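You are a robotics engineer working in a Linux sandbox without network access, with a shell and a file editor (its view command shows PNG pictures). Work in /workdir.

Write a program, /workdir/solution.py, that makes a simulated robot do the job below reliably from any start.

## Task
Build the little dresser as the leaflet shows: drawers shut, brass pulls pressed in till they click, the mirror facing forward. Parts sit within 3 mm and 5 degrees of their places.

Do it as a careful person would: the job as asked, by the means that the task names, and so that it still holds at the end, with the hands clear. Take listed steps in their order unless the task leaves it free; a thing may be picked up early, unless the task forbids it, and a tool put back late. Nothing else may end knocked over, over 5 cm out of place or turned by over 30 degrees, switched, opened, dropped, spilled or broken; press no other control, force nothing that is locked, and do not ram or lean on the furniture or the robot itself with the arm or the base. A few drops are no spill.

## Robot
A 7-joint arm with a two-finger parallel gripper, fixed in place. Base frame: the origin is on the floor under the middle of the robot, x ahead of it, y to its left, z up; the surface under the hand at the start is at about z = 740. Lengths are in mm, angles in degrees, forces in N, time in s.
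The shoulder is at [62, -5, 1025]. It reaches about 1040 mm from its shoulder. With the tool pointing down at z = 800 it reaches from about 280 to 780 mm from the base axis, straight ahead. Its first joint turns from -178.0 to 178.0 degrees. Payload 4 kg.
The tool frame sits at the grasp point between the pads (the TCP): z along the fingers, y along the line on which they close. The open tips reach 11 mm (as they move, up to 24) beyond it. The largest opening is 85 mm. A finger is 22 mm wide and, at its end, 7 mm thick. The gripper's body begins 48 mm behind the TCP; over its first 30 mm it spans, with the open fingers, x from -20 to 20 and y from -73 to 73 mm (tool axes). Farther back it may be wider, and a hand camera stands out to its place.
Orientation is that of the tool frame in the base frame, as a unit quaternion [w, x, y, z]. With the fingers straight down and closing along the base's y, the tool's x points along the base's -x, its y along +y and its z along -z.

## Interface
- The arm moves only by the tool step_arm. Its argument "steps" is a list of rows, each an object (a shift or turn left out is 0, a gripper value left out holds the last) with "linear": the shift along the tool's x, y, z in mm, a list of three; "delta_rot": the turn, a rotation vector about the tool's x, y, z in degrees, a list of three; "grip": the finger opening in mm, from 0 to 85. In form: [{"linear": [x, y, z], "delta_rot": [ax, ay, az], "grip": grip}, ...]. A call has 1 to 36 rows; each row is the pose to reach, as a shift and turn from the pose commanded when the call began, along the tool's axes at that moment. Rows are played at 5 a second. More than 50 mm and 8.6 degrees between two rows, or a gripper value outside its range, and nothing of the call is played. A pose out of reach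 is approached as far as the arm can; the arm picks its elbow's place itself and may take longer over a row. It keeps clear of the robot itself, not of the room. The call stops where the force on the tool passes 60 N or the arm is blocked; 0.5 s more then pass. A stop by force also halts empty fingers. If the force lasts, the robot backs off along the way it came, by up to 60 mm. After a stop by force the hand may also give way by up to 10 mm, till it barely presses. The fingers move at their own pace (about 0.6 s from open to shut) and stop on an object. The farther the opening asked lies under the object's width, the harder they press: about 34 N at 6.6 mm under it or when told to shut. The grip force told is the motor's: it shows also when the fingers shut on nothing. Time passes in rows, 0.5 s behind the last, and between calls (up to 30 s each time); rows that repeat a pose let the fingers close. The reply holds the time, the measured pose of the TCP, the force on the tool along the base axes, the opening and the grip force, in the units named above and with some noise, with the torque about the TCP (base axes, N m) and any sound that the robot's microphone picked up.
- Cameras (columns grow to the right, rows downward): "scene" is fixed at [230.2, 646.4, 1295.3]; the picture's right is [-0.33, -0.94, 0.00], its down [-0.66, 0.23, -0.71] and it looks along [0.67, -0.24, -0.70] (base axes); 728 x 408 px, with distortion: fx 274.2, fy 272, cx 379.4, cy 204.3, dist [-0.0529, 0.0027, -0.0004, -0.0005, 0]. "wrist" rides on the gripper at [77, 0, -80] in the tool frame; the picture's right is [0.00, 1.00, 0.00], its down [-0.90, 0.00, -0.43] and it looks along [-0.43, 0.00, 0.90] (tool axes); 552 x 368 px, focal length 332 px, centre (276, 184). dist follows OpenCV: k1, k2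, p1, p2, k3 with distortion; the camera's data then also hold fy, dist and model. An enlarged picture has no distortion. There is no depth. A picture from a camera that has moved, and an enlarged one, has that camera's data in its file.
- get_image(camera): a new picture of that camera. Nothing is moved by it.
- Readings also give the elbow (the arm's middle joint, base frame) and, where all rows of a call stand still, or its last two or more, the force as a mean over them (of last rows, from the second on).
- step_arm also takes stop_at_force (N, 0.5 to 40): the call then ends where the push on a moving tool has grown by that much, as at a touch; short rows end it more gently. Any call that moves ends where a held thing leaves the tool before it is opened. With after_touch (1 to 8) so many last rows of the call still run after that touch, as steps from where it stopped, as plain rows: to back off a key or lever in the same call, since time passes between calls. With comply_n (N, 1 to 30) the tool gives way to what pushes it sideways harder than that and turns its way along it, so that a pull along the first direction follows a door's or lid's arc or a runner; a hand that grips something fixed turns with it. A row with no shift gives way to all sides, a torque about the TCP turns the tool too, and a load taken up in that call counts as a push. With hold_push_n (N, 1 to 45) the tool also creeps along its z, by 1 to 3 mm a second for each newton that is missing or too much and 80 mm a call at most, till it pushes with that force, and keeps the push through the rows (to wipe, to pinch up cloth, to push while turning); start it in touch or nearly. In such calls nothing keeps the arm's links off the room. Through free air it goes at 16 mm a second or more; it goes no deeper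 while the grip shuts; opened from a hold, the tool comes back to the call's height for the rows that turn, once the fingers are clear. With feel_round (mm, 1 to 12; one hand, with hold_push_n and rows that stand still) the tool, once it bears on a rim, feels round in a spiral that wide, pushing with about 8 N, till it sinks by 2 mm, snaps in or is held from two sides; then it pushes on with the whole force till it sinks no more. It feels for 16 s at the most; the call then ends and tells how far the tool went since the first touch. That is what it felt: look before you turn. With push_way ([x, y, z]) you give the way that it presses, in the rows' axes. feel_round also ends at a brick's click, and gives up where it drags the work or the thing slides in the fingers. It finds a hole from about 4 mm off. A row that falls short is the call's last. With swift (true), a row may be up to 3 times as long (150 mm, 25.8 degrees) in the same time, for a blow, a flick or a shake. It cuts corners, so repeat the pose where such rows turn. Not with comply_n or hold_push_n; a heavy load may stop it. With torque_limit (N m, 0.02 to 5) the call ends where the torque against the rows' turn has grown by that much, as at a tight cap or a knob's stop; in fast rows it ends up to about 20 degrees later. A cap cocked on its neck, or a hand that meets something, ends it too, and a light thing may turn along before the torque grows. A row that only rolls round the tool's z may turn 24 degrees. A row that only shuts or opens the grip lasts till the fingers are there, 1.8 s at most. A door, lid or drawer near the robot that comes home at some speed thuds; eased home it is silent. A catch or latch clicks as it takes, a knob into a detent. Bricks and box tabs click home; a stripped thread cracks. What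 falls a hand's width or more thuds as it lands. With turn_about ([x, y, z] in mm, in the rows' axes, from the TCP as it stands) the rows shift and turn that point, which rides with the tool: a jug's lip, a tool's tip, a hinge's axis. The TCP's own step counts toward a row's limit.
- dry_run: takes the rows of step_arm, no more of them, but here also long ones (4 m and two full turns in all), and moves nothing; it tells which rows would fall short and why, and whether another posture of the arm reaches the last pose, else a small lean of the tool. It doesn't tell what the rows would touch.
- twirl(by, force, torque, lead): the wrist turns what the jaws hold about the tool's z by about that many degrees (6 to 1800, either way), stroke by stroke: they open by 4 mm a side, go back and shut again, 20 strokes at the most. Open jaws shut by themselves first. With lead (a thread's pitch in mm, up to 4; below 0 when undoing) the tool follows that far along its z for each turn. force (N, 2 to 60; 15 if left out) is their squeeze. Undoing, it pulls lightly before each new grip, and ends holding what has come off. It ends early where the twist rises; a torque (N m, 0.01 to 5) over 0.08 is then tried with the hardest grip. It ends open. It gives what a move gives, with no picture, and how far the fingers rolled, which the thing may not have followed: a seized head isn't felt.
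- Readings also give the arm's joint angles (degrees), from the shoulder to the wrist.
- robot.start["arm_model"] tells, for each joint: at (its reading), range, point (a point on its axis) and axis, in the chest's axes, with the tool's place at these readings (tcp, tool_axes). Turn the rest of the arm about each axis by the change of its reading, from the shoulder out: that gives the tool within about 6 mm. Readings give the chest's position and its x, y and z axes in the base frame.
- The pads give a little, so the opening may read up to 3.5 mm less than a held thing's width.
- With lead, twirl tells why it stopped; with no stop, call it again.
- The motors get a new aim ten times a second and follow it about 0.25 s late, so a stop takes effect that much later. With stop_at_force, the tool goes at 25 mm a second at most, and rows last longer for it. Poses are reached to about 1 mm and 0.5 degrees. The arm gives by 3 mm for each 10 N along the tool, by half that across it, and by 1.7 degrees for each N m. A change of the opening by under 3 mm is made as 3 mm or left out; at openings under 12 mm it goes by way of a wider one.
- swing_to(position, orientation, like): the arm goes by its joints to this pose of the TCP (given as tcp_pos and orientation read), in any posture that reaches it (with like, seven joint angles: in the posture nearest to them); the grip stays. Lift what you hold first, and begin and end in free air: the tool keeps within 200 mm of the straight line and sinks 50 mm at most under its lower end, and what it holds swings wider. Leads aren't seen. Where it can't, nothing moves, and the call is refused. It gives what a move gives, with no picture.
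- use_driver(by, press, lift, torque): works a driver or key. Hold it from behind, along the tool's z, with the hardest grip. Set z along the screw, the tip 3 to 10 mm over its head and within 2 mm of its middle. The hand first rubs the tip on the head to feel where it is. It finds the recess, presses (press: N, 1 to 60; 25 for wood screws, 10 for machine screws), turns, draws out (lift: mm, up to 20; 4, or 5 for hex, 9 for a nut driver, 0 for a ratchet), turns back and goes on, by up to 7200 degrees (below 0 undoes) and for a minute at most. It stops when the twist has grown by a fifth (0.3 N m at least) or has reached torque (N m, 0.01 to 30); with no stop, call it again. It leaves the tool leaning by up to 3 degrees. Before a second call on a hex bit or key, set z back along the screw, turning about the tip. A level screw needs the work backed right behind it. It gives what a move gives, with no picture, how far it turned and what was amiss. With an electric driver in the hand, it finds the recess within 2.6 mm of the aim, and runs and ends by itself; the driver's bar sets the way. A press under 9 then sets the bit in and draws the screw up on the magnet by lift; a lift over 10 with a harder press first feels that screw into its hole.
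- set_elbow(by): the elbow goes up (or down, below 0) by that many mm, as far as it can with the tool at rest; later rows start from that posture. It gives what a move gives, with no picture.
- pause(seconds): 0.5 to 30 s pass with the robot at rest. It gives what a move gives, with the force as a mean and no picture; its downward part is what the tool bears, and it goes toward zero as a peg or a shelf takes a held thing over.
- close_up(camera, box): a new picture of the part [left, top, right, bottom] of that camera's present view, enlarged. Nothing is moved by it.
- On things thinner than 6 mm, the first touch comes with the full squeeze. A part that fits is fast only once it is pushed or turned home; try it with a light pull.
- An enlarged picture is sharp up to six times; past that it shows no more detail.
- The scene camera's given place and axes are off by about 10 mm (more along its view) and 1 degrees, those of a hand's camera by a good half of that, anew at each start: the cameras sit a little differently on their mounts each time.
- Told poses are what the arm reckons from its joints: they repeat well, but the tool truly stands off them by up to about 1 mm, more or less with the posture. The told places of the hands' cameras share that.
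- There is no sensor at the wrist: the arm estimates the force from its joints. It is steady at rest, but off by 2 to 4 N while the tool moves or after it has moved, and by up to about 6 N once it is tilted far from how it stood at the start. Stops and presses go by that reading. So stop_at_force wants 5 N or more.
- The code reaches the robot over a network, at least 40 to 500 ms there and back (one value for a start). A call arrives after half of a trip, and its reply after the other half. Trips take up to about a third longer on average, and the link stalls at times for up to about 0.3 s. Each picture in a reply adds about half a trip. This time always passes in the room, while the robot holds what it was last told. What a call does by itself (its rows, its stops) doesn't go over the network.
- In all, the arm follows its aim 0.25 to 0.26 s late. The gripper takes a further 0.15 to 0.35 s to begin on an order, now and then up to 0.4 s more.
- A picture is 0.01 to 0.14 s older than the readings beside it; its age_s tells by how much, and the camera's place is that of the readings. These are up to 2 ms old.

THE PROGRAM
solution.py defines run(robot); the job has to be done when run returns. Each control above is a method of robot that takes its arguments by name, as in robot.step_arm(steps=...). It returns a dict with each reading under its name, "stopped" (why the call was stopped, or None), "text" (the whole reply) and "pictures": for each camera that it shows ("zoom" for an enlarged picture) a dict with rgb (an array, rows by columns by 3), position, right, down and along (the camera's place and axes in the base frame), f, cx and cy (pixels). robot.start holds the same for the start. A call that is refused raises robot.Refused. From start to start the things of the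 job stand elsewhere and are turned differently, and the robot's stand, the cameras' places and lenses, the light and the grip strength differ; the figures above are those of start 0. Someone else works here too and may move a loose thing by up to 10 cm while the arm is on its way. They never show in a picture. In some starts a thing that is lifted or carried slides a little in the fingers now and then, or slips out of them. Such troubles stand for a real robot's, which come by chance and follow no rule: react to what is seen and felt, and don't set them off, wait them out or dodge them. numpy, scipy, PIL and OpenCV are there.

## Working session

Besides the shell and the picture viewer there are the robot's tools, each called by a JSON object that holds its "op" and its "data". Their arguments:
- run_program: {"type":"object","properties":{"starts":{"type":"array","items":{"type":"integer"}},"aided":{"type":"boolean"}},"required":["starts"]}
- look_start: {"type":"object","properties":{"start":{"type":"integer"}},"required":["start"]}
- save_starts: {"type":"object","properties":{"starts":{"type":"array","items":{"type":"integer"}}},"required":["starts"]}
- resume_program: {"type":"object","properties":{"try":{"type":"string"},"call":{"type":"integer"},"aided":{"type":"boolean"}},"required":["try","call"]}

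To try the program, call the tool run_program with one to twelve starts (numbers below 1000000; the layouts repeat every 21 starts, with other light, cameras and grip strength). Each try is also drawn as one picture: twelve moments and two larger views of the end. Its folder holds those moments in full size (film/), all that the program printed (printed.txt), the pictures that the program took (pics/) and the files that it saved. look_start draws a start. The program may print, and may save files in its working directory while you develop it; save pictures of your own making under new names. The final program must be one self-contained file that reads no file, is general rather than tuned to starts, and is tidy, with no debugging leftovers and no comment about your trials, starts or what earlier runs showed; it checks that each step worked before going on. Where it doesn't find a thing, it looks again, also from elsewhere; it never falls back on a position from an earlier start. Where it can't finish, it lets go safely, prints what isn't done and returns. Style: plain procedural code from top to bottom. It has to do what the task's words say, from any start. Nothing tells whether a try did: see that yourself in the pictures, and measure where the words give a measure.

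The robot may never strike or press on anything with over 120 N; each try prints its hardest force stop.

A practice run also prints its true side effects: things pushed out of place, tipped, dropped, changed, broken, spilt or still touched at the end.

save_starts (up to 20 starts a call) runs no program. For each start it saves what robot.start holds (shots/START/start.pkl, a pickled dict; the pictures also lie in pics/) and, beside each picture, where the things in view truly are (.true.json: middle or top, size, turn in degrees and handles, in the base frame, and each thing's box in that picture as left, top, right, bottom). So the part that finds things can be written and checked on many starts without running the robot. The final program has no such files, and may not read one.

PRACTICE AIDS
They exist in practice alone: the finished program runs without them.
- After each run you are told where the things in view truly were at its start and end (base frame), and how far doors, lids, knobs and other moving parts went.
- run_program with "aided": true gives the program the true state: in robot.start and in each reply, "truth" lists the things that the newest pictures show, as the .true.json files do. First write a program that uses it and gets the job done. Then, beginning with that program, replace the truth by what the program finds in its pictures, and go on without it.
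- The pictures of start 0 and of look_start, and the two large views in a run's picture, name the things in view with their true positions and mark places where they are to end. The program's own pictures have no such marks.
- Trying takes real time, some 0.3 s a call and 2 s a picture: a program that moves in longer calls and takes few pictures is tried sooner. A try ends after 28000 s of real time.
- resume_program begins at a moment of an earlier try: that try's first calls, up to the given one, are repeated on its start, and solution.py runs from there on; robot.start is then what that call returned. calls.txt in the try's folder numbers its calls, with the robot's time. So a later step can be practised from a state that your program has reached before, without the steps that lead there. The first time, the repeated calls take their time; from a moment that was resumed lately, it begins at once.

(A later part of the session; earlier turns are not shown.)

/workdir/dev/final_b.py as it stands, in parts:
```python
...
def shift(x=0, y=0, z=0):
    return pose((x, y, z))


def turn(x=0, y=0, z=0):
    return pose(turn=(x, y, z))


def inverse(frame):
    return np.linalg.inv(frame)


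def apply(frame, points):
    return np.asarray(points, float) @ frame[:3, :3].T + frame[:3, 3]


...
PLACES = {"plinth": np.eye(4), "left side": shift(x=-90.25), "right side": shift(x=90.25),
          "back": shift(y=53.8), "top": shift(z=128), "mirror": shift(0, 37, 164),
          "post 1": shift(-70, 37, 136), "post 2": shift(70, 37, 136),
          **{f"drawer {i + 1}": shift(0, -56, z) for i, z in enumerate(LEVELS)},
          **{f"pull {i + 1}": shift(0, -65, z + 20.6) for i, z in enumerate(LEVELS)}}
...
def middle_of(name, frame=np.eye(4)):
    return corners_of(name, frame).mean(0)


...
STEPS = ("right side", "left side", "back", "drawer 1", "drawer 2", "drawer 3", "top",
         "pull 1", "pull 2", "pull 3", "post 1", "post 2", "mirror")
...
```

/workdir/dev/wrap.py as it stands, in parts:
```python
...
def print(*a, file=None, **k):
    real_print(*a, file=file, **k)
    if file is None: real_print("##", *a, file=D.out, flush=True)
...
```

{"op": "run_program", "data": {"starts": [153,146,158,159,160,161,162,163,164,165,166,167]}}

```text
start 153: the program ran to its end; ended at 1372 s after 586 calls; force stops 0; side effects: none; picture: runs/043_start153/film.png
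truly, at the start (base frame, mm): dresser plinth middle [551.0, 84.0, 751.0], turned 172.0 degrees; left dresser side middle [574.0, 307.0, 821.0], turned -109.0 degrees; right dresser side middle [555.0, 253.0, 821.0], turned -109.0 degrees; back panel middle [595.0, 375.0, 810.0], turned -19.0 degrees; little drawer middle [360.0, -106.0, 760.0], turned -90.0 degrees; little drawer middle [514.0, -232.0, 760.0], turned -90.0 degrees; little drawer middle [448.0, -424.0, 760.0], turned -163.0 degrees; dresser top middle [348.0, 307.0, 758.0], turned 79.0 degrees; mirror post middle [622.0, -269.0, 793.0], turned -88.0 degrees; mirror post middle [624.0, -319.0, 793.0], turned -88.0 degrees; framed mirror middle [615.0, 432.0, 796.0], turned -19.0 degrees; brass pull middle [626.0, -60.0, 755.0], turned -94.0 degrees; brass pull middle [623.0, -100.0, 755.0], turned -94.0 degrees; brass pull middle [620.0, -140.0, 755.0], turned -94.0 degrees; post holder middle [623.0, -294.0, 748.0], turned -88.0 degrees; knob holder middle [623.0, -100.0, 746.0], turned -94.0 degrees
truly, at the end (base frame, mm): dresser plinth middle [551.0, 84.0, 751.0], turned 172.0 degrees; left dresser side middle [637.0, 68.0, 822.0], turned 172.0 degrees; right dresser side middle [465.0, 92.0, 822.0], turned 172.0 degrees; back panel middle [544.0, 31.0, 825.0], turned 172.0 degrees; little drawer middle [553.0, 93.0, 866.0], turned 172.0 degrees; little drawer middle [553.0, 93.0, 824.0], turned 172.0 degrees; little drawer middle [552.0, 93.0, 782.0], turned 172.0 degrees; dresser top middle [551.0, 83.0, 908.0], turned 172.0 degrees; mirror post middle [616.0, 37.0, 947.0], turned 172.0 degrees; mirror post middle [477.0, 56.0, 947.0], turned 172.0 degrees; framed mirror middle [546.0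, 47.0, 976.0], turned 172.0 degrees; brass pull middle [560.0, 152.0, 783.0], turned 172.0 degrees; brass pull middle [561.0, 151.0, 825.0], turned 172.0 degrees; brass pull middle [561.0, 151.0, 867.0], turned 172.0 degrees; dresser leaflet middle [826.0, -72.0, 873.0], turned -88.0 degrees; knob holder middle [623.0, -101.0, 746.0], turned -94.0 degrees
At the pull 2: the pull 2 slipped out of the fingers.
The dresser is built.

start 146: the program ran to its end; ended at 1128 s after 484 calls; force stops 0; side effects: none; picture: runs/043_start146/film.png
truly, at the start (base frame, mm): dresser plinth middle [411.0, 379.0, 751.0], turned 50.0 degrees; left dresser side middle [316.0, 580.0, 821.0], turned -38.0 degrees; right dresser side middle [361.0, 546.0, 821.0], turned -38.0 degrees; back panel middle [258.0, 622.0, 810.0], turned 52.0 degrees; little drawer middle [478.0, 83.0, 760.0], turned -45.0 degrees; little drawer middle [577.0, 217.0, 760.0], turned -41.0 degrees; little drawer middle [702.0, 19.0, 760.0], turned -122.0 degrees; dresser top middle [129.0, 445.0, 758.0], turned 122.0 degrees; mirror post middle [754.0, 268.0, 793.0], turned -38.0 degrees; mirror post middle [793.0, 238.0, 793.0], turned -38.0 degrees; framed mirror middle [210.0, 659.0, 796.0], turned 52.0 degrees; brass pull middle [612.0, 407.0, 755.0], turned -45.0 degrees; brass pull middle [640.0, 379.0, 755.0], turned -45.0 degrees; brass pull middle [668.0, 350.0, 755.0], turned -45.0 degrees; post holder middle [773.0, 253.0, 748.0], turned -38.0 degrees
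truly, at the end (base frame, mm): dresser plinth middle [411.0, 379.0, 751.0], turned 50.0 degrees; left dresser side middle [352.0, 315.0, 822.0], turned 50.0 degrees; right dresser side middle [462.0, 448.0, 822.0], turned 51.0 degrees; back panel middle [369.0, 413.0, 825.0], turned 50.0 degrees; little drawer middle [417.0, 373.0, 866.0], turned 50.0 degrees; little drawer middle [417.0, 373.0, 782.0], turned 50.0 degrees; little drawer middle [417.0, 373.0, 824.0], turned 50.0 degrees; dresser top middle [410.0, 379.0, 908.0], turned 50.0 degrees; mirror post middle [336.0, 349.0, 947.0], turned 50.0 degrees; mirror post middle [426.0, 457.0, 947.0], turned 50.0 degrees; framed mirror middle [381.0, 403.0, 976.0], turned 50.0 degrees; brass pull middle [463.0, 335.0, 783.0], turned 50.0 degrees; brass pull middle [463.0, 336.0, 825.0], turned 50.0 degrees; brass pull middle [462.0, 335.0, 867.0], turned 50.0 degrees; knob holder middle [640.0, 379.0, 746.0], turned -45.0 degrees; dresser leaflet middle [646.0, 578.0, 873.0], turned -47.0 degrees
The dresser is built.

start 158: the program ran to its end; ended at 1207 s after 521 calls; force stops 0; side effects: none; picture: runs/043_start158/film.png
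truly, at the start (base frame, mm): dresser plinth middle [408.0, 158.0, 751.0], turned 15.0 degrees; left dresser side middle [608.0, 379.0, 821.0], turned -91.0 degrees; right dresser side middle [607.0, 322.0, 821.0], turned -91.0 degrees; back panel middle [607.0, 451.0, 810.0], turned -1.0 degrees; little drawer middle [346.0, -118.0, 760.0], turned -84.0 degrees; little drawer middle [497.0, -85.0, 760.0], turned -90.0 degrees; little drawer middle [417.0, -304.0, 760.0], turned -178.0 degrees; dresser top middle [394.0, 442.0, 758.0], turned -83.0 degrees; mirror post middle [605.0, -86.0, 793.0], turned -98.0 degrees; mirror post middle [598.0, -135.0, 793.0], turned -98.0 degrees; framed mirror middle [608.0, 511.0, 796.0], turned -1.0 degrees; brass pull middle [674.0, -1.0, 755.0], turned -91.0 degrees; brass pull middle [673.0, -41.0, 755.0], turned -91.0 degrees; brass pull middle [672.0, -81.0, 755.0], turned -91.0 degrees; post holder middle [602.0, -111.0, 748.0], turned -98.0 degrees; knob holder middle [673.0, -41.0, 746.0], turned -91.0 degrees
truly, at the end (base frame, mm): dresser plinth middle [408.0, 158.0, 751.0], turned 15.0 degrees; left dresser side middle [323.0, 139.0, 822.0], turned 15.0 degrees; right dresser side middle [490.0, 185.0, 822.0], turned 15.0 degrees; back panel middle [394.0, 210.0, 825.0], turned 15.0 degrees; little drawer middle [411.0, 149.0, 782.0], turned 15.0 degrees; little drawer middle [410.0, 149.0, 866.0], turned 15.0 degrees; little drawer middle [410.0, 149.0, 824.0], turned 15.0 degrees; dresser top middle [408.0, 159.0, 908.0], turned 15.0 degrees; mirror post middle [331.0, 176.0, 947.0], turned 15.0 degrees; mirror post middle [466.0, 213.0, 947.0], turned 15.0 degrees; framed mirror middle [398.0, 195.0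, 976.0], turned 15.0 degrees; brass pull middle [426.0, 92.0, 783.0], turned 15.0 degrees; brass pull middle [425.0, 92.0, 825.0], turned 15.0 degrees; brass pull middle [426.0, 92.0, 867.0], turned 15.0 degrees; post holder middle [601.0, -111.0, 748.0], turned -99.0 degrees; knob holder middle [673.0, -41.0, 746.0], turned -91.0 degrees
The dresser is built.

start 159: the program ran to its end; ended at 1352 s after 597 calls; force stops 0; side effects: none; picture: runs/043_start159/film.png
truly, at the start (base frame, mm): dresser plinth middle [359.0, 56.0, 751.0], turned -167.0 degrees; left dresser side middle [526.0, 296.0, 821.0], turned -96.0 degrees; right dresser side middle [520.0, 239.0, 821.0], turned -96.0 degrees; back panel middle [532.0, 367.0, 810.0], turned -6.0 degrees; little drawer middle [278.0, -217.0, 760.0], turned -99.0 degrees; little drawer middle [459.0, -214.0, 760.0], turned -93.0 degrees; little drawer middle [390.0, -437.0, 760.0], turned -159.0 degrees; dresser top middle [317.0, 446.0, 758.0], turned 85.0 degrees; mirror post middle [556.0, -311.0, 793.0], turned -88.0 degrees; mirror post middle [557.0, -361.0, 793.0], turned -88.0 degrees; framed mirror middle [539.0, 427.0, 796.0], turned -6.0 degrees; brass pull middle [561.0, -147.0, 755.0], turned -88.0 degrees; brass pull middle [562.0, -187.0, 755.0], turned -88.0 degrees; brass pull middle [564.0, -226.0, 755.0], turned -88.0 degrees; knob holder middle [562.0, -187.0, 746.0], turned -88.0 degrees; dresser leaflet middle [731.0, -128.0, 873.0], turned -100.0 degrees
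truly, at the end (base frame, mm): dresser plinth middle [360.0, 53.0, 751.0], turned -169.0 degrees; left dresser side middle [446.0, 67.0, 822.0], turned -169.0 degrees; right dresser side middle [277.0, 33.0, 822.0], turned -169.0 degrees; back panel middle [372.0, 1.0, 825.0], turned 11.0 degrees; little drawer middle [359.0, 63.0, 866.0], turned -169.0 degrees; little drawer middle [359.0, 63.0, 824.0], turned -169.0 degrees; little drawer middle [359.0, 63.0, 782.0], turned -169.0 degrees; dresser top middle [361.0, 53.0, 908.0], turned -169.0 degrees; mirror post middle [299.0, 3.0, 947.0], turned 11.0 degrees; mirror post middle [437.0, 31.0, 947.0], turned 11.0 degrees; framed mirror middle [368.0, 17.0, 976.0], turned -169.0 degrees; brass pull middle [348.0, 121.0, 783.0], turned -169.0 degrees; brass pull middle [348.0, 121.0, 825.0], turned -169.0 degrees; brass pull middle [347.0, 121.0, 867.0], turned -169.0 degrees; dresser leaflet middle [731.0, -128.0, 873.0], turned -100.0 degrees
At the drawer 3: the dresser is not where it was.
The dresser is built.

start 160: the program ran to its end; ended at 1301 s after 517 calls; force stops 0; side effects: none; picture: runs/043_start160/film.png
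truly, at the start (base frame, mm): dresser plinth middle [410.0, 447.0, 751.0], turned 55.0 degrees; left dresser side middle [264.0, 622.0, 821.0], turned -58.0 degrees; right dresser side middle [295.0, 574.0, 821.0], turned -58.0 degrees; back panel middle [225.0, 682.0, 810.0], turned 32.0 degrees; little drawer middle [445.0, 128.0, 760.0], turned -49.0 degrees; little drawer middle [553.0, 256.0, 760.0], turned -45.0 degrees; little drawer middle [689.0, 22.0, 760.0], turned -153.0 degrees; dresser top middle [34.0, 522.0, 758.0], turned -65.0 degrees; mirror post middle [795.0, 271.0, 793.0], turned -76.0 degrees; mirror post middle [807.0, 222.0, 793.0], turned -76.0 degrees; framed mirror middle [193.0, 732.0, 796.0], turned 32.0 degrees; brass pull middle [605.0, 353.0, 755.0], turned -40.0 degrees; brass pull middle [636.0, 327.0, 755.0], turned -40.0 degrees; brass pull middle [666.0, 302.0, 755.0], turned -40.0 degrees
truly, at the end (base frame, mm): dresser plinth middle [410.0, 447.0, 751.0], turned 55.0 degrees; left dresser side middle [356.0, 379.0, 822.0], turned 55.0 degrees; right dresser side middle [457.0, 520.0, 822.0], turned 55.0 degrees; back panel middle [366.0, 479.0, 825.0], turned 55.0 degrees; little drawer middle [417.0, 441.0, 866.0], turned 55.0 degrees; little drawer middle [418.0, 443.0, 782.0], turned 55.0 degrees; little drawer middle [417.0, 442.0, 824.0], turned 55.0 degrees; dresser top middle [410.0, 448.0, 908.0], turned 55.0 degrees; mirror post middle [420.0, 526.0, 947.0], turned 55.0 degrees; mirror post middle [339.0, 412.0, 947.0], turned -125.0 degrees; framed mirror middle [378.0, 468.0, 976.0], turned 55.0 degrees; brass pull middle [466.0, 409.0, 783.0], turned 55.0 degrees; brass pull middle [465.0, 407.0, 825.0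], turned 55.0 degrees; brass pull middle [465.0, 407.0, 867.0], turned 55.0 degrees; dresser leaflet middle [684.0, 525.0, 873.0], turned -42.0 degrees; knob holder middle [636.0, 327.0, 746.0], turned -39.0 degrees
The dresser is built.

start 161: the program ran to its end; ended at 1338 s after 555 calls; force stops 0; side effects: none; picture: runs/043_start161/film.png
truly, at the start (base frame, mm): dresser plinth middle [508.0, 112.0, 751.0], turned 18.0 degrees; left dresser side middle [596.0, 339.0, 821.0], turned -85.0 degrees; right dresser side middle [602.0, 283.0, 821.0], turned -85.0 degrees; back panel middle [588.0, 410.0, 810.0], turned 5.0 degrees; little drawer middle [331.0, -112.0, 760.0], turned -96.0 degrees; little drawer middle [494.0, -123.0, 760.0], turned -85.0 degrees; little drawer middle [400.0, -315.0, 760.0], turned 177.0 degrees; dresser top middle [349.0, 371.0, 758.0], turned 98.0 degrees; mirror post middle [634.0, -214.0, 793.0], turned -78.0 degrees; mirror post middle [644.0, -263.0, 793.0], turned -78.0 degrees; framed mirror middle [582.0, 470.0, 796.0], turned 5.0 degrees; brass pull middle [626.0, -34.0, 755.0], turned -98.0 degrees; brass pull middle [620.0, -74.0, 755.0], turned -98.0 degrees; brass pull middle [615.0, -114.0, 755.0], turned -98.0 degrees; post holder middle [639.0, -239.0, 748.0], turned -78.0 degrees; knob holder middle [620.0, -74.0, 746.0], turned -98.0 degrees
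truly, at the end (base frame, mm): dresser plinth middle [508.0, 112.0, 751.0], turned 18.0 degrees; left dresser side middle [591.0, 134.0, 822.0], turned -162.0 degrees; right dresser side middle [427.0, 81.0, 822.0], turned -162.0 degrees; back panel middle [524.0, 60.0, 825.0], turned -162.0 degrees; little drawer middle [504.0, 120.0, 866.0], turned -162.0 degrees; little drawer middle [505.0, 120.0, 824.0], turned -162.0 degrees; little drawer middle [504.0, 120.0, 782.0], turned -162.0 degrees; dresser top middle [508.0, 110.0, 908.0], turned -162.0 degrees; mirror post middle [586.0, 96.0, 947.0], turned -162.0 degrees; mirror post middle [452.0, 53.0, 947.0], turned -162.0 degrees; framed mirror middle [519.0, 75.0, 976.0], turned -162.0 degrees; brass pull middle [486.0, 176.0, 783.0], turned -162.0 degrees; brass pull middle [487.0, 176.0, 825.0], turned -162.0 degrees; brass pull middle [486.0, 176.0, 867.0], turned -162.0 degrees; dresser leaflet middle [799.0, -11.0, 873.0], turned -86.0 degrees; knob holder middle [620.0, -73.0, 746.0], turned -98.0 degrees
The dresser is built.

start 162: the program ran to its end; ended at 1160 s after 509 calls; force stops 0; side effects: none; picture: runs/043_start162/film.png
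truly, at the start (base frame, mm): dresser plinth middle [267.0, 384.0, 751.0], turned 156.0 degrees; left dresser side middle [211.0, 661.0, 821.0], turned -49.0 degrees; right dresser side middle [248.0, 618.0, 821.0], turned -49.0 degrees; back panel middle [163.0, 714.0, 810.0], turned 41.0 degrees; little drawer middle [400.0, 158.0, 760.0], turned -53.0 degrees; little drawer middle [509.0, 264.0, 760.0], turned -50.0 degrees; little drawer middle [629.0, 96.0, 760.0], turned -125.0 degrees; dresser top middle [21.0, 549.0, 758.0], turned -59.0 degrees; mirror post middle [643.0, 288.0, 793.0], turned -42.0 degrees; mirror post middle [680.0, 255.0, 793.0], turned -42.0 degrees; framed mirror middle [124.0, 760.0, 796.0], turned 41.0 degrees; brass pull middle [534.0, 418.0, 755.0], turned -51.0 degrees; brass pull middle [559.0, 387.0, 755.0], turned -51.0 degrees; brass pull middle [584.0, 356.0, 755.0], turned -51.0 degrees; post holder middle [662.0, 271.0, 748.0], turned -42.0 degrees; knob holder middle [559.0, 387.0, 746.0], turned -51.0 degrees
truly, at the end (base frame, mm): dresser plinth middle [267.0, 384.0, 751.0], turned 156.0 degrees; left dresser side middle [345.0, 345.0, 822.0], turned 156.0 degrees; right dresser side middle [186.0, 415.0, 822.0], turned 156.0 degrees; little drawer middle [272.0, 391.0, 866.0], turned 156.0 degrees; little drawer middle [271.0, 392.0, 824.0], turned 156.0 degrees; little drawer middle [272.0, 392.0, 782.0], turned 156.0 degrees; dresser top middle [267.0, 383.0, 908.0], turned 156.0 degrees; mirror post middle [188.0, 377.0, 947.0], turned -24.0 degrees; mirror post middle [316.0, 320.0, 947.0], turned -24.0 degrees; framed mirror middle [252.0, 349.0, 976.0], turned 156.0 degrees; brass pull middle [296.0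, 446.0, 783.0], turned 156.0 degrees; brass pull middle [295.0, 446.0, 825.0], turned 156.0 degrees; brass pull middle [296.0, 446.0, 867.0], turned 156.0 degrees; dresser leaflet middle [608.0, 556.0, 873.0], turned -41.0 degrees; knob holder middle [559.0, 387.0, 746.0], turned -50.0 degrees
The dresser is built.

start 163: the program ran to its end; ended at 1270 s after 570 calls; force stops 0; side effects: none; picture: runs/043_start163/film.png
truly, at the start (base frame, mm): dresser plinth middle [530.0, -23.0, 751.0], turned -115.0 degrees; left dresser side middle [568.0, 256.0, 821.0], turned -85.0 degrees; right dresser side middle [573.0, 199.0, 821.0], turned -85.0 degrees; back panel middle [559.0, 327.0, 810.0], turned 5.0 degrees; little drawer middle [292.0, -179.0, 760.0], turned -95.0 degrees; little drawer middle [442.0, -267.0, 760.0], turned -91.0 degrees; little drawer middle [343.0, -490.0, 760.0], turned 154.0 degrees; dresser top middle [355.0, 307.0, 758.0], turned -87.0 degrees; mirror post middle [626.0, -362.0, 793.0], turned -113.0 degrees; mirror post middle [607.0, -408.0, 793.0], turned -113.0 degrees; framed mirror middle [554.0, 387.0, 796.0], turned 5.0 degrees; brass pull middle [586.0, -217.0, 755.0], turned -98.0 degrees; brass pull middle [581.0, -256.0, 755.0], turned -98.0 degrees; brass pull middle [576.0, -296.0, 755.0], turned -98.0 degrees; knob holder middle [581.0, -256.0, 746.0], turned -98.0 degrees; post holder middle [616.0, -385.0, 748.0], turned -113.0 degrees
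truly, at the end (base frame, mm): dresser plinth middle [530.0, -23.0, 751.0], turned -115.0 degrees; left dresser side middle [571.0, 54.0, 822.0], turned -115.0 degrees; right dresser side middle [497.0, -103.0, 822.0], turned -115.0 degrees; back panel middle [579.0, -46.0, 825.0], turned -115.0 degrees; little drawer middle [522.0, -19.0, 866.0], turned -115.0 degrees; little drawer middle [522.0, -20.0, 824.0], turned -115.0 degrees; little drawer middle [522.0, -19.0, 782.0], turned -115.0 degrees; dresser top middle [531.0, -23.0, 908.0], turned -115.0 degrees; mirror post middle [594.0, 25.0, 947.0], turned -115.0 degrees; mirror post middle [535.0, -102.0, 947.0], turned -115.0 degrees; framed mirror middle [566.0, -37.0, 976.0], turned -115.0 degrees; brass pull middle [469.0, 6.0, 783.0], turned -115.0 degrees; brass pull middle [468.0, 5.0, 825.0], turned -115.0 degrees; brass pull middle [469.0, 6.0, 867.0], turned -115.0 degrees; dresser leaflet middle [766.0, -81.0, 873.0], turned -87.0 degrees; knob holder middle [581.0, -256.0, 746.0], turned -98.0 degrees
The dresser is built.

start 164: the program ran to its end; ended at 1499 s after 565 calls; force stops 0; side effects: none; picture: runs/043_start164/film.png
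truly, at the start (base frame, mm): dresser plinth middle [358.0, 475.0, 751.0], turned -21.0 degrees; left dresser side middle [195.0, 693.0, 821.0], turned -30.0 degrees; right dresser side middle [244.0, 664.0, 821.0], turned -30.0 degrees; back panel middle [132.0, 727.0, 810.0], turned 60.0 degrees; little drawer middle [331.0, 218.0, 760.0], turned -49.0 degrees; little drawer middle [512.0, 265.0, 760.0], turned -43.0 degrees; little drawer middle [598.0, 76.0, 760.0], turned -139.0 degrees; dresser top middle [45.0, 494.0, 758.0], turned -50.0 degrees; mirror post middle [635.0, 282.0, 793.0], turned -46.0 degrees; mirror post middle [670.0, 246.0, 793.0], turned -46.0 degrees; framed mirror middle [80.0, 757.0, 796.0], turned 60.0 degrees; brass pull middle [519.0, 389.0, 755.0], turned -43.0 degrees; brass pull middle [549.0, 362.0, 755.0], turned -43.0 degrees; brass pull middle [578.0, 335.0, 755.0], turned -43.0 degrees; knob holder middle [549.0, 362.0, 746.0], turned -43.0 degrees; dresser leaflet middle [642.0, 512.0, 873.0], turned -46.0 degrees
truly, at the end (base frame, mm): dresser plinth middle [358.0, 475.0, 751.0], turned -21.0 degrees; left dresser side middle [279.0, 510.0, 822.0], turned -21.0 degrees; right dresser side middle [441.0, 447.0, 822.0], turned -21.0 degrees; little drawer middle [355.0, 466.0, 782.0], turned -21.0 degrees; little drawer middle [355.0, 466.0, 866.0], turned -21.0 degrees; little drawer middle [354.0, 467.0, 824.0], turned -21.0 degrees; dresser top middle [359.0, 476.0, 908.0], turned -21.0 degrees; mirror post middle [306.0, 536.0, 947.0], turned -21.0 degrees; mirror post middle [438.0, 485.0, 947.0], turned -21.0 degrees; framed mirror middle [373.0, 510.0, 976.0], turned -21.0 degrees; brass pull middle [334.0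, 411.0, 783.0], turned -21.0 degrees; brass pull middle [333.0, 412.0, 825.0], turned -21.0 degrees; brass pull middle [334.0, 411.0, 867.0], turned -21.0 degrees; dresser leaflet middle [642.0, 512.0, 873.0], turned -46.0 degrees; knob holder middle [549.0, 362.0, 746.0], turned -43.0 degrees
At the drawer 3: the drawer 3 slipped out of the fingers.
The dresser is built.

start 165: the program ran to its end; ended at 1236 s after 508 calls; force stops 0; side effects: none; picture: runs/043_start165/film.png
truly, at the start (base frame, mm): dresser plinth middle [445.0, 129.0, 751.0], turned -99.0 degrees; left dresser side middle [595.0, 412.0, 821.0], turned -74.0 degrees; right dresser side middle [611.0, 358.0, 821.0], turned -74.0 degrees; back panel middle [573.0, 480.0, 810.0], turned 16.0 degrees; little drawer middle [333.0, -119.0, 760.0], turned -86.0 degrees; little drawer middle [481.0, -112.0, 760.0], turned -94.0 degrees; little drawer middle [368.0, -320.0, 760.0], turned 178.0 degrees; dresser top middle [364.0, 452.0, 758.0], turned -88.0 degrees; mirror post middle [652.0, -242.0, 793.0], turned -58.0 degrees; mirror post middle [678.0, -284.0, 793.0], turned -58.0 degrees; framed mirror middle [556.0, 538.0, 796.0], turned 16.0 degrees; brass pull middle [623.0, -17.0, 755.0], turned -105.0 degrees; brass pull middle [612.0, -56.0, 755.0], turned -105.0 degrees; brass pull middle [602.0, -94.0, 755.0], turned -105.0 degrees; knob holder middle [612.0, -56.0, 746.0], turned -105.0 degrees; post holder middle [665.0, -263.0, 748.0], turned -58.0 degrees
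truly, at the end (base frame, mm): dresser plinth middle [445.0, 129.0, 751.0], turned -99.0 degrees; left dresser side middle [427.0, 44.0, 822.0], turned 81.0 degrees; right dresser side middle [454.0, 215.0, 822.0], turned 81.0 degrees; back panel middle [392.0, 138.0, 825.0], turned 81.0 degrees; little drawer middle [453.0, 128.0, 866.0], turned 81.0 degrees; little drawer middle [454.0, 129.0, 824.0], turned 81.0 degrees; little drawer middle [454.0, 129.0, 782.0], turned 81.0 degrees; dresser top middle [443.0, 130.0, 908.0], turned 81.0 degrees; mirror post middle [396.0, 66.0, 947.0], turned 81.0 degrees; mirror post middle [417.0, 205.0, 947.0], turned 81.0 degrees; framed mirror middle [407.0, 135.0, 976.0], turned 81.0 degrees; brass pull middle [512.0, 120.0, 783.0], turned 81.0 degrees; brass pull middle [512.0, 120.0, 825.0], turned 81.0 degrees; brass pull middle [512.0, 119.0, 867.0], turned 81.0 degrees; dresser leaflet middle [779.0, 57.0, 873.0], turned -91.0 degrees; knob holder middle [612.0, -56.0, 746.0], turned -106.0 degrees
The dresser is built.

start 166: the program ran to its end; ended at 1689 s after 658 calls; force stops 0; side effects: none; picture: runs/043_start166/film.png
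truly, at the start (base frame, mm): dresser plinth middle [340.0, 372.0, 751.0], turned -70.0 degrees; left dresser side middle [218.0, 659.0, 821.0], turned -33.0 degrees; right dresser side middle [266.0, 628.0, 821.0], turned -33.0 degrees; back panel middle [157.0, 696.0, 810.0], turned 57.0 degrees; little drawer middle [429.0, 125.0, 760.0], turned -45.0 degrees; little drawer middle [545.0, 233.0, 760.0], turned -51.0 degrees; little drawer middle [576.0, 9.0, 760.0], turned -132.0 degrees; dresser top middle [47.0, 510.0, 758.0], turned -42.0 degrees; mirror post middle [727.0, 255.0, 793.0], turned -42.0 degrees; mirror post middle [764.0, 221.0, 793.0], turned -42.0 degrees; framed mirror middle [107.0, 729.0, 796.0], turned 57.0 degrees; brass pull middle [544.0, 392.0, 755.0], turned -46.0 degrees; brass pull middle [572.0, 363.0, 755.0], turned -46.0 degrees; brass pull middle [600.0, 334.0, 755.0], turned -46.0 degrees; knob holder middle [572.0, 363.0, 746.0], turned -46.0 degrees; dresser leaflet middle [630.0, 523.0, 873.0], turned -39.0 degrees
truly, at the end (base frame, mm): dresser plinth middle [340.0, 372.0, 751.0], turned -70.0 degrees; left dresser side middle [366.0, 289.0, 822.0], turned 110.0 degrees; right dresser side middle [307.0, 452.0, 822.0], turned 110.0 degrees; back panel middle [290.0, 353.0, 825.0], turned 110.0 degrees; little drawer middle [349.0, 374.0, 866.0], turned 110.0 degrees; little drawer middle [349.0, 376.0, 824.0], turned 110.0 degrees; little drawer middle [349.0, 376.0, 782.0], turned 110.0 degrees; dresser top middle [340.0, 371.0, 908.0], turned 110.0 degrees; mirror post middle [328.0, 292.0, 947.0], turned -70.0 degrees; mirror post middle [281.0, 424.0, 947.0], turned -70.0 degrees; framed mirror middle [305.0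, 359.0, 976.0], turned 110.0 degrees; brass pull middle [404.0, 396.0, 783.0], turned 110.0 degrees; brass pull middle [404.0, 396.0, 825.0], turned 110.0 degrees; brass pull middle [405.0, 394.0, 867.0], turned 110.0 degrees; dresser leaflet middle [630.0, 523.0, 873.0], turned -39.0 degrees; knob holder middle [572.0, 363.0, 746.0], turned -46.0 degrees
At the mirror: the mirror met something on its way in.
At the mirror: the mirror met something on its way in.
The dresser is built.

start 167: the program ran to its end; ended at 1284 s after 534 calls; force stops 0; side effects: none; picture: runs/043_start167/film.png
truly, at the start (base frame, mm): dresser plinth middle [411.0, 379.0, 751.0], turned 50.0 degrees; left dresser side middle [316.0, 580.0, 821.0], turned -38.0 degrees; right dresser side middle [361.0, 546.0, 821.0], turned -38.0 degrees; back panel middle [258.0, 622.0, 810.0], turned 52.0 degrees; little drawer middle [478.0, 83.0, 760.0], turned -45.0 degrees; little drawer middle [577.0, 217.0, 760.0], turned -41.0 degrees; little drawer middle [702.0, 19.0, 760.0], turned -122.0 degrees; dresser top middle [129.0, 445.0, 758.0], turned 122.0 degrees; mirror post middle [754.0, 268.0, 793.0], turned -38.0 degrees; mirror post middle [793.0, 238.0, 793.0], turned -38.0 degrees; framed mirror middle [210.0, 659.0, 796.0], turned 52.0 degrees; brass pull middle [612.0, 407.0, 755.0], turned -45.0 degrees; brass pull middle [640.0, 379.0, 755.0], turned -45.0 degrees; brass pull middle [668.0, 350.0, 755.0], turned -45.0 degrees; knob holder middle [640.0, 379.0, 746.0], turned -45.0 degrees
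truly, at the end (base frame, mm): dresser plinth middle [410.0, 379.0, 751.0], turned 50.0 degrees; left dresser side middle [351.0, 316.0, 822.0], turned 50.0 degrees; right dresser side middle [462.0, 448.0, 822.0], turned 50.0 degrees; back panel middle [368.0, 414.0, 825.0], turned 50.0 degrees; little drawer middle [416.0, 373.0, 866.0], turned 50.0 degrees; little drawer middle [416.0, 373.0, 782.0], turned 50.0 degrees; little drawer middle [417.0, 374.0, 824.0], turned 50.0 degrees; dresser top middle [409.0, 380.0, 908.0], turned 50.0 degrees; mirror post middle [335.0, 350.0, 947.0], turned -130.0 degrees; mirror post middle [426.0, 457.0, 947.0], turned -130.0 degrees; framed mirror middle [381.0, 403.0, 976.0], turned 50.0 degrees; brass pull middle [461.0, 335.0, 783.0], turned 50.0 degrees; brass pull middle [462.0, 336.0, 825.0], turned 50.0 degrees; brass pull middle [461.0, 335.0, 867.0], turned 50.0 degrees; knob holder middle [640.0, 377.0, 746.0], turned -46.0 degrees; dresser leaflet middle [646.0, 578.0, 873.0], turned -47.0 degrees
At the pull 1: the pull 1 slipped out of the fingers.
The dresser is built.
```

```bash
cd /workdir && export OMP_NUM_THREADS=1 && cmp solution.py dev/final_b.py && cat > /tmp/c7.py <<'E'
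exec(open('/workdir/dev/lib.py').read())
# order: plinth, L, R, back, drawers x3, top, posts x2, mirror, pulls x3 ; then heading of the drawers
T={153:([(551,84,751),(637,68,822),(465,92,822),(544,31,825),(553,93,866),(553,93,824),(552,93,782),(551,83,908),(616,37,947),(477,56,947),(546,47,976),(560,152,783),(561,151,825),(561,151,867)],172),
146:([(411,379,751),(352,315,822),(462,448,822),(369,413,825),(417,373,866),(417,373,782),(417,373,824),(410,379,908),(336,349,947),(426,457,947),(381,403,976),(463,335,783),(463,336,825),(462,335,867)],50),
158:([(408,158,751),(323,139,822),(490,185,822),(394,210,825),(411,149,782),(410,149,866),(410,149,824),(408,159,908),(331,176,947),(466,213,947),(398,195,976),(426,92,783),(425,92,825),(426,92,867)],15),
159:([(360,53,751),(446,67,822),(277,33,822),(372,1,825),(359,63,866),(359,63,824),(359,63,782),(361,53,908),(299,3,947),(437,31,947),(368,17,976),(348,121,783),(348,121,825),(347,121,867)],-169),
160:([(410,447,751),(356,379,822),(457,520,822),(366,479,825),(417,441,866),(418,443,782),(417,442,824),(410,448,908),(420,526,947),(339,412,947),(378,468,976),(466,409,783),(465,407,825),(465,407,867)],55),
161:([(508,112,751),(591,134,822),(427,81,822),(524,60,825),(504,120,866),(505,120,824),(504,120,782),(508,110,908),(586,96,947),(452,53,947),(519,75,976),(486,176,783),(487,176,825),(486,176,867)],-162),
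162:([(267,384,751),(345,345,822),(186,415,822),None,(272,391,866),(271,392,824),(272,392,782),(267,383,908),(188,377,947),(316,320,947),(252,349,976),(296,446,783),(295,446,825),(296,446,867)],156),
163:([(530,-23,751),(571,54,822),(497,-103,822),(579,-46,825),(522,-19,866),(522,-20,824),(522,-19,782),(531,-23,908),(594,25,947),(535,-102,947),(566,-37,976),(469,6,783),(468,5,825),(469,6,867)],-115),
164:([(358,475,751),(279,510,822),(441,447,822),None,(355,466,782),(355,466,866),(354,467,824),(359,476,908),(306,536,947),(438,485,947),(373,510,976),(334,411,783),(333,412,825),(334,411,867)],-21),
165:([(445,129,751),(427,44,822),(454,215,822),(392,138,825),(453,128,866),(454,129,824),(454,129,782),(443,130,908),(396,66,947),(417,205,947),(407,135,976),(512,120,783),(512,120,825),(512,119,867)],81),
166:([(340,372,751),(366,289,822),(307,452,822),(290,353,825),(349,374,866),(349,376,824),(349,376,782),(340,371,908),(328,292,947),(281,424,947),(305,359,976),(404,396,783),(404,396,825),(405,394,867)],110),
167:([(410,379,751),(351,316,822),(462,448,822),(368,414,825),(416,373,866),(416,373,782),(417,374,824),(409,380,908),(335,350,947),(426,457,947),(381,403,976),(461,335,783),(462,336,825),(461,335,867)],50)}
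want={n:middle_of(n,PLACES[n]) for n in STEPS}
for n,w in want.items(): print(n,w)
for s,(P,yaw) in T.items():
    F=shift(P[0][0],P[0][1],740)@turn(z=yaw); out=[]
    for p in P[1:]:
        if p is None: continue
        q=apply(inverse(F),p); n=min(want,key=lambda n:np.linalg.norm(want[n]-q)); out.append((np.linalg.norm(want[n]-q),n,q-want[n]))
    out.sort(key=lambda o:-o[0])
    print(s,len({o[1] for o in out}),'parts; worst',*(f'{o[1]} {o[0]:.1f} {o[2].round(1)};' for o in out[:3]))
E
python3 /tmp/c7.py; ls runs/043_start162/film; python3 -c "
from PIL import Image
print(Image.open('/workdir/runs/043_start162/film.png').size)"
```

```text
right side [86.75  4.   60.5 ]
left side [-86.75   4.    60.5 ]
back [ 0.  53.8 63.5]
drawer 1 [-0. -9. 20.]
drawer 2 [-0. -9. 62.]
drawer 3 [ -0.  -9. 104.]
top [  0.   0. 146.]
pull 1 [  0.  -68.   20.6]
pull 2 [  0.  -68.   62.6]
pull 3 [  0.  -68.  104.6]
post 1 [-70.  37. 185.]
post 2 [ 70.  37. 185.]
mirror [  0.  37. 214.]
153 11 parts; worst pull 3 22.4 [-0.6  0.3 22.4]; post 2 22.0 [-0.6  1.  22. ]; post 1 22.0 [-0.9  0.5 22. ];
146 11 parts; worst pull 3 22.4 [-0.9  0.6 22.4]; post 2 22.1 [-0.6  1.6 22. ]; mirror 22.1 [-0.9  1.4 22. ];
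158 11 parts; worst pull 3 22.4 [ 0.3 -0.4 22.4]; mirror 22.0 [-0.1  1.3 22. ]; post 2 22.0 [ 0.3  1.1 22. ];
159 11 parts; worst pull 3 22.4 [-0.2 -1.2 22.4]; post 1 22.1 [-1.4 -0.7 22. ]; drawer 3 22.0 [-0.9 -1.  22. ];
160 11 parts; worst pull 3 22.4 [-1.2  0.  22.4]; mirror 22.1 [-1.2  1.3 22. ]; post 1 22.0 [ 0.6  1.1 22. ];
161 11 parts; worst pull 3 22.4 [ 1.1  0.3 22.4]; post 1 22.1 [ 0.8  2.3 22. ]; post 2 22.1 [ 1.5  1.8 22. ];
162 10 parts; worst pull 3 22.4 [-1.3 -0.4 22.4]; post 1 22.1 [-0.8  1.5 22. ]; post 2 22.1 [-0.7  1.5 22. ];
163 11 parts; worst pull 3 22.4 [-0.5  0.5 22.4]; mirror 22.2 [-2.5  1.5 22. ]; post 2 22.0 [-0.5  0.9 22. ];
164 10 parts; worst pull 3 22.4 [ 0.5 -0.3 22.4]; mirror 22.1 [ 1.5  1.1 22. ]; post 2 22.1 [ 1.1  1.  22. ];
165 11 parts; worst pull 3 22.4 [ 0.6  0.3 22.4]; post 2 22.2 [ 0.7  2.5 22. ]; top 22.1 [ 0.7  2.1 22. ];
166 11 parts; worst pull 3 22.5 [-1.6 -0.6 22.4]; post 1 22.1 [-1.1  1.6 22. ]; post 2 22.0 [-1.   0.7 22. ];
167 11 parts; worst pull 3 22.4 [-0.9  0.6 22.4]; post 1 22.1 [-0.4  1.8 22. ]; top 22.0 [ 0.1  1.4 22. ];
00_0s.png
01_39s.png
02_94s.png
03_139s.png
04_213s.png
05_268s.png
06_383s.png
07_477s.png
08_668s.png
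09_913s.png
10_1015s.png
11_1160s.png
(1280, 1000)
```

View /workdir/runs/043_start162/film.png

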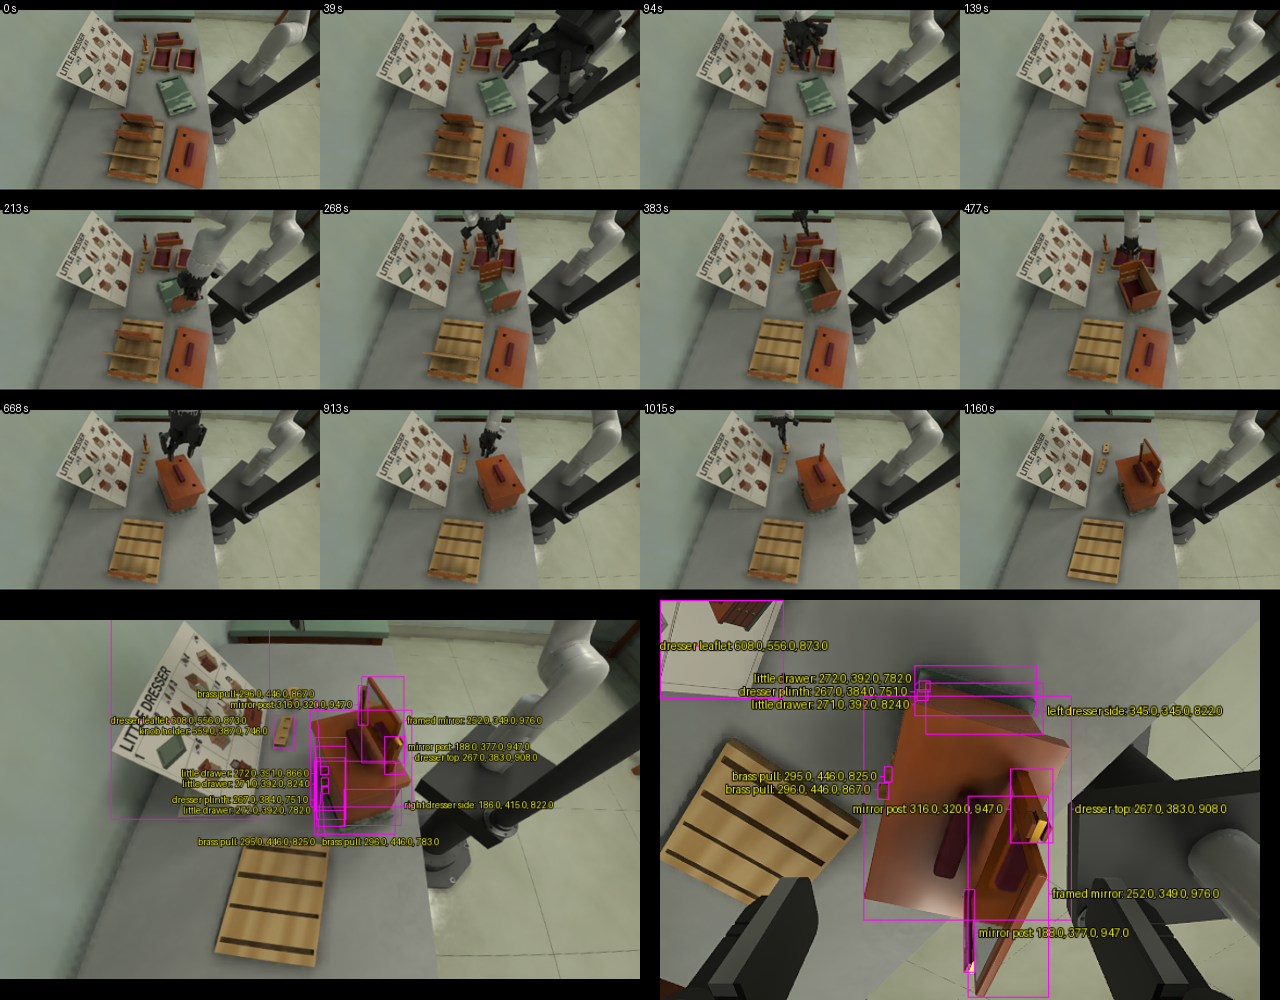

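```bash
cd /workdir && export OMP_NUM_THREADS=1 && sed -i 's/P\[0\]\[1\],740)/P[0][1],762)/' /tmp/c7.py && python3 /tmp/c7.py | tail -12; python3 - <<'E'
from PIL import Image
import glob
S=[153,146,158,159,160,161,162,163,164,165,166,167]
W=Image.new('RGB',(1920,1440))
for i,s in enumerate(S):
    f=sorted(glob.glob(f'/workdir/runs/043_start{s}/film/*.png'))[-1]
    W.paste(Image.open(f).convert('RGB').resize((640,360)),(640*(i%3),360*(i//3)))
W.save('/workdir/dev/ends043.png')
E
for s in 153 146 158 159 160 161 162 163 164 165 166 167; do echo "$s: $(tr '\n' ' ' < runs/043_start$s/printed.txt)"; done
```

```text
153 13 parts; worst post 2 1.2 [-0.6  1.   0. ]; post 1 1.0 [-0.9  0.5  0. ]; top 1.0 [-0.1  1.   0. ];
146 13 parts; worst right side 1.8 [-1.1  1.3 -0.5]; post 2 1.8 [-0.6  1.6  0. ]; mirror 1.7 [-0.9  1.4  0. ];
158 13 parts; worst mirror 1.3 [-0.1  1.3  0. ]; post 2 1.1 [0.3 1.1 0. ]; right side 1.1 [-0.6  0.9 -0.5];
159 13 parts; worst back 2.0 [-1.9 -0.5 -0.5]; pull 1 1.6 [-1.2 -1.   0.4]; pull 2 1.6 [-1.2 -1.   0.4];
160 13 parts; worst mirror 1.7 [-1.2  1.3  0. ]; left side 1.3 [ 0.1  1.2 -0.5]; drawer 1 1.3 [1.3 0.2 0. ];
161 13 parts; worst post 1 2.4 [0.8 2.3 0. ]; post 2 2.3 [1.5 1.8 0. ]; top 2.0 [0.6 1.9 0. ];
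162 12 parts; worst drawer 3 1.8 [-1.7  0.6  0. ]; post 1 1.7 [-0.8  1.5  0. ]; post 2 1.7 [-0.7  1.5  0. ];
163 13 parts; worst mirror 3.0 [-2.5  1.5  0. ]; post 2 1.1 [-0.5  0.9  0. ]; top 1.0 [-0.4  0.9  0. ];
164 12 parts; worst mirror 1.8 [1.5 1.1 0. ]; post 2 1.5 [1.1 1.  0. ]; top 1.4 [0.6 1.3 0. ];
165 13 parts; worst post 2 2.6 [0.7 2.5 0. ]; top 2.2 [0.7 2.1 0. ]; pull 1 1.7 [1.6 0.4 0.4];
166 13 parts; worst post 1 2.0 [-1.1  1.6  0. ]; pull 3 1.7 [-1.6 -0.6  0.4]; drawer 3 1.2 [-1.2 -0.1  0. ];
167 13 parts; worst post 1 1.9 [-0.4  1.8  0. ]; top 1.4 [0.1 1.4 0. ]; pull 1 1.2 [-0.9  0.6  0.4];
153: At the pull 2: the pull 2 slipped out of the fingers. The dresser is built. 
146: The dresser is built. 
158: The dresser is built. 
159: At the drawer 3: the dresser is not where it was. The dresser is built. 
160: The dresser is built. 
161: The dresser is built. 
162: The dresser is built. 
163: The dresser is built. 
164: At the drawer 3: the drawer 3 slipped out of the fingers. The dresser is built. 
165: The dresser is built. 
166: At the mirror: the mirror met something on its way in. At the mirror: the mirror met something on its way in. The dresser is built. 
167: At the pull 1: the pull 1 slipped out of the fingers. The dresser is built. 
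```

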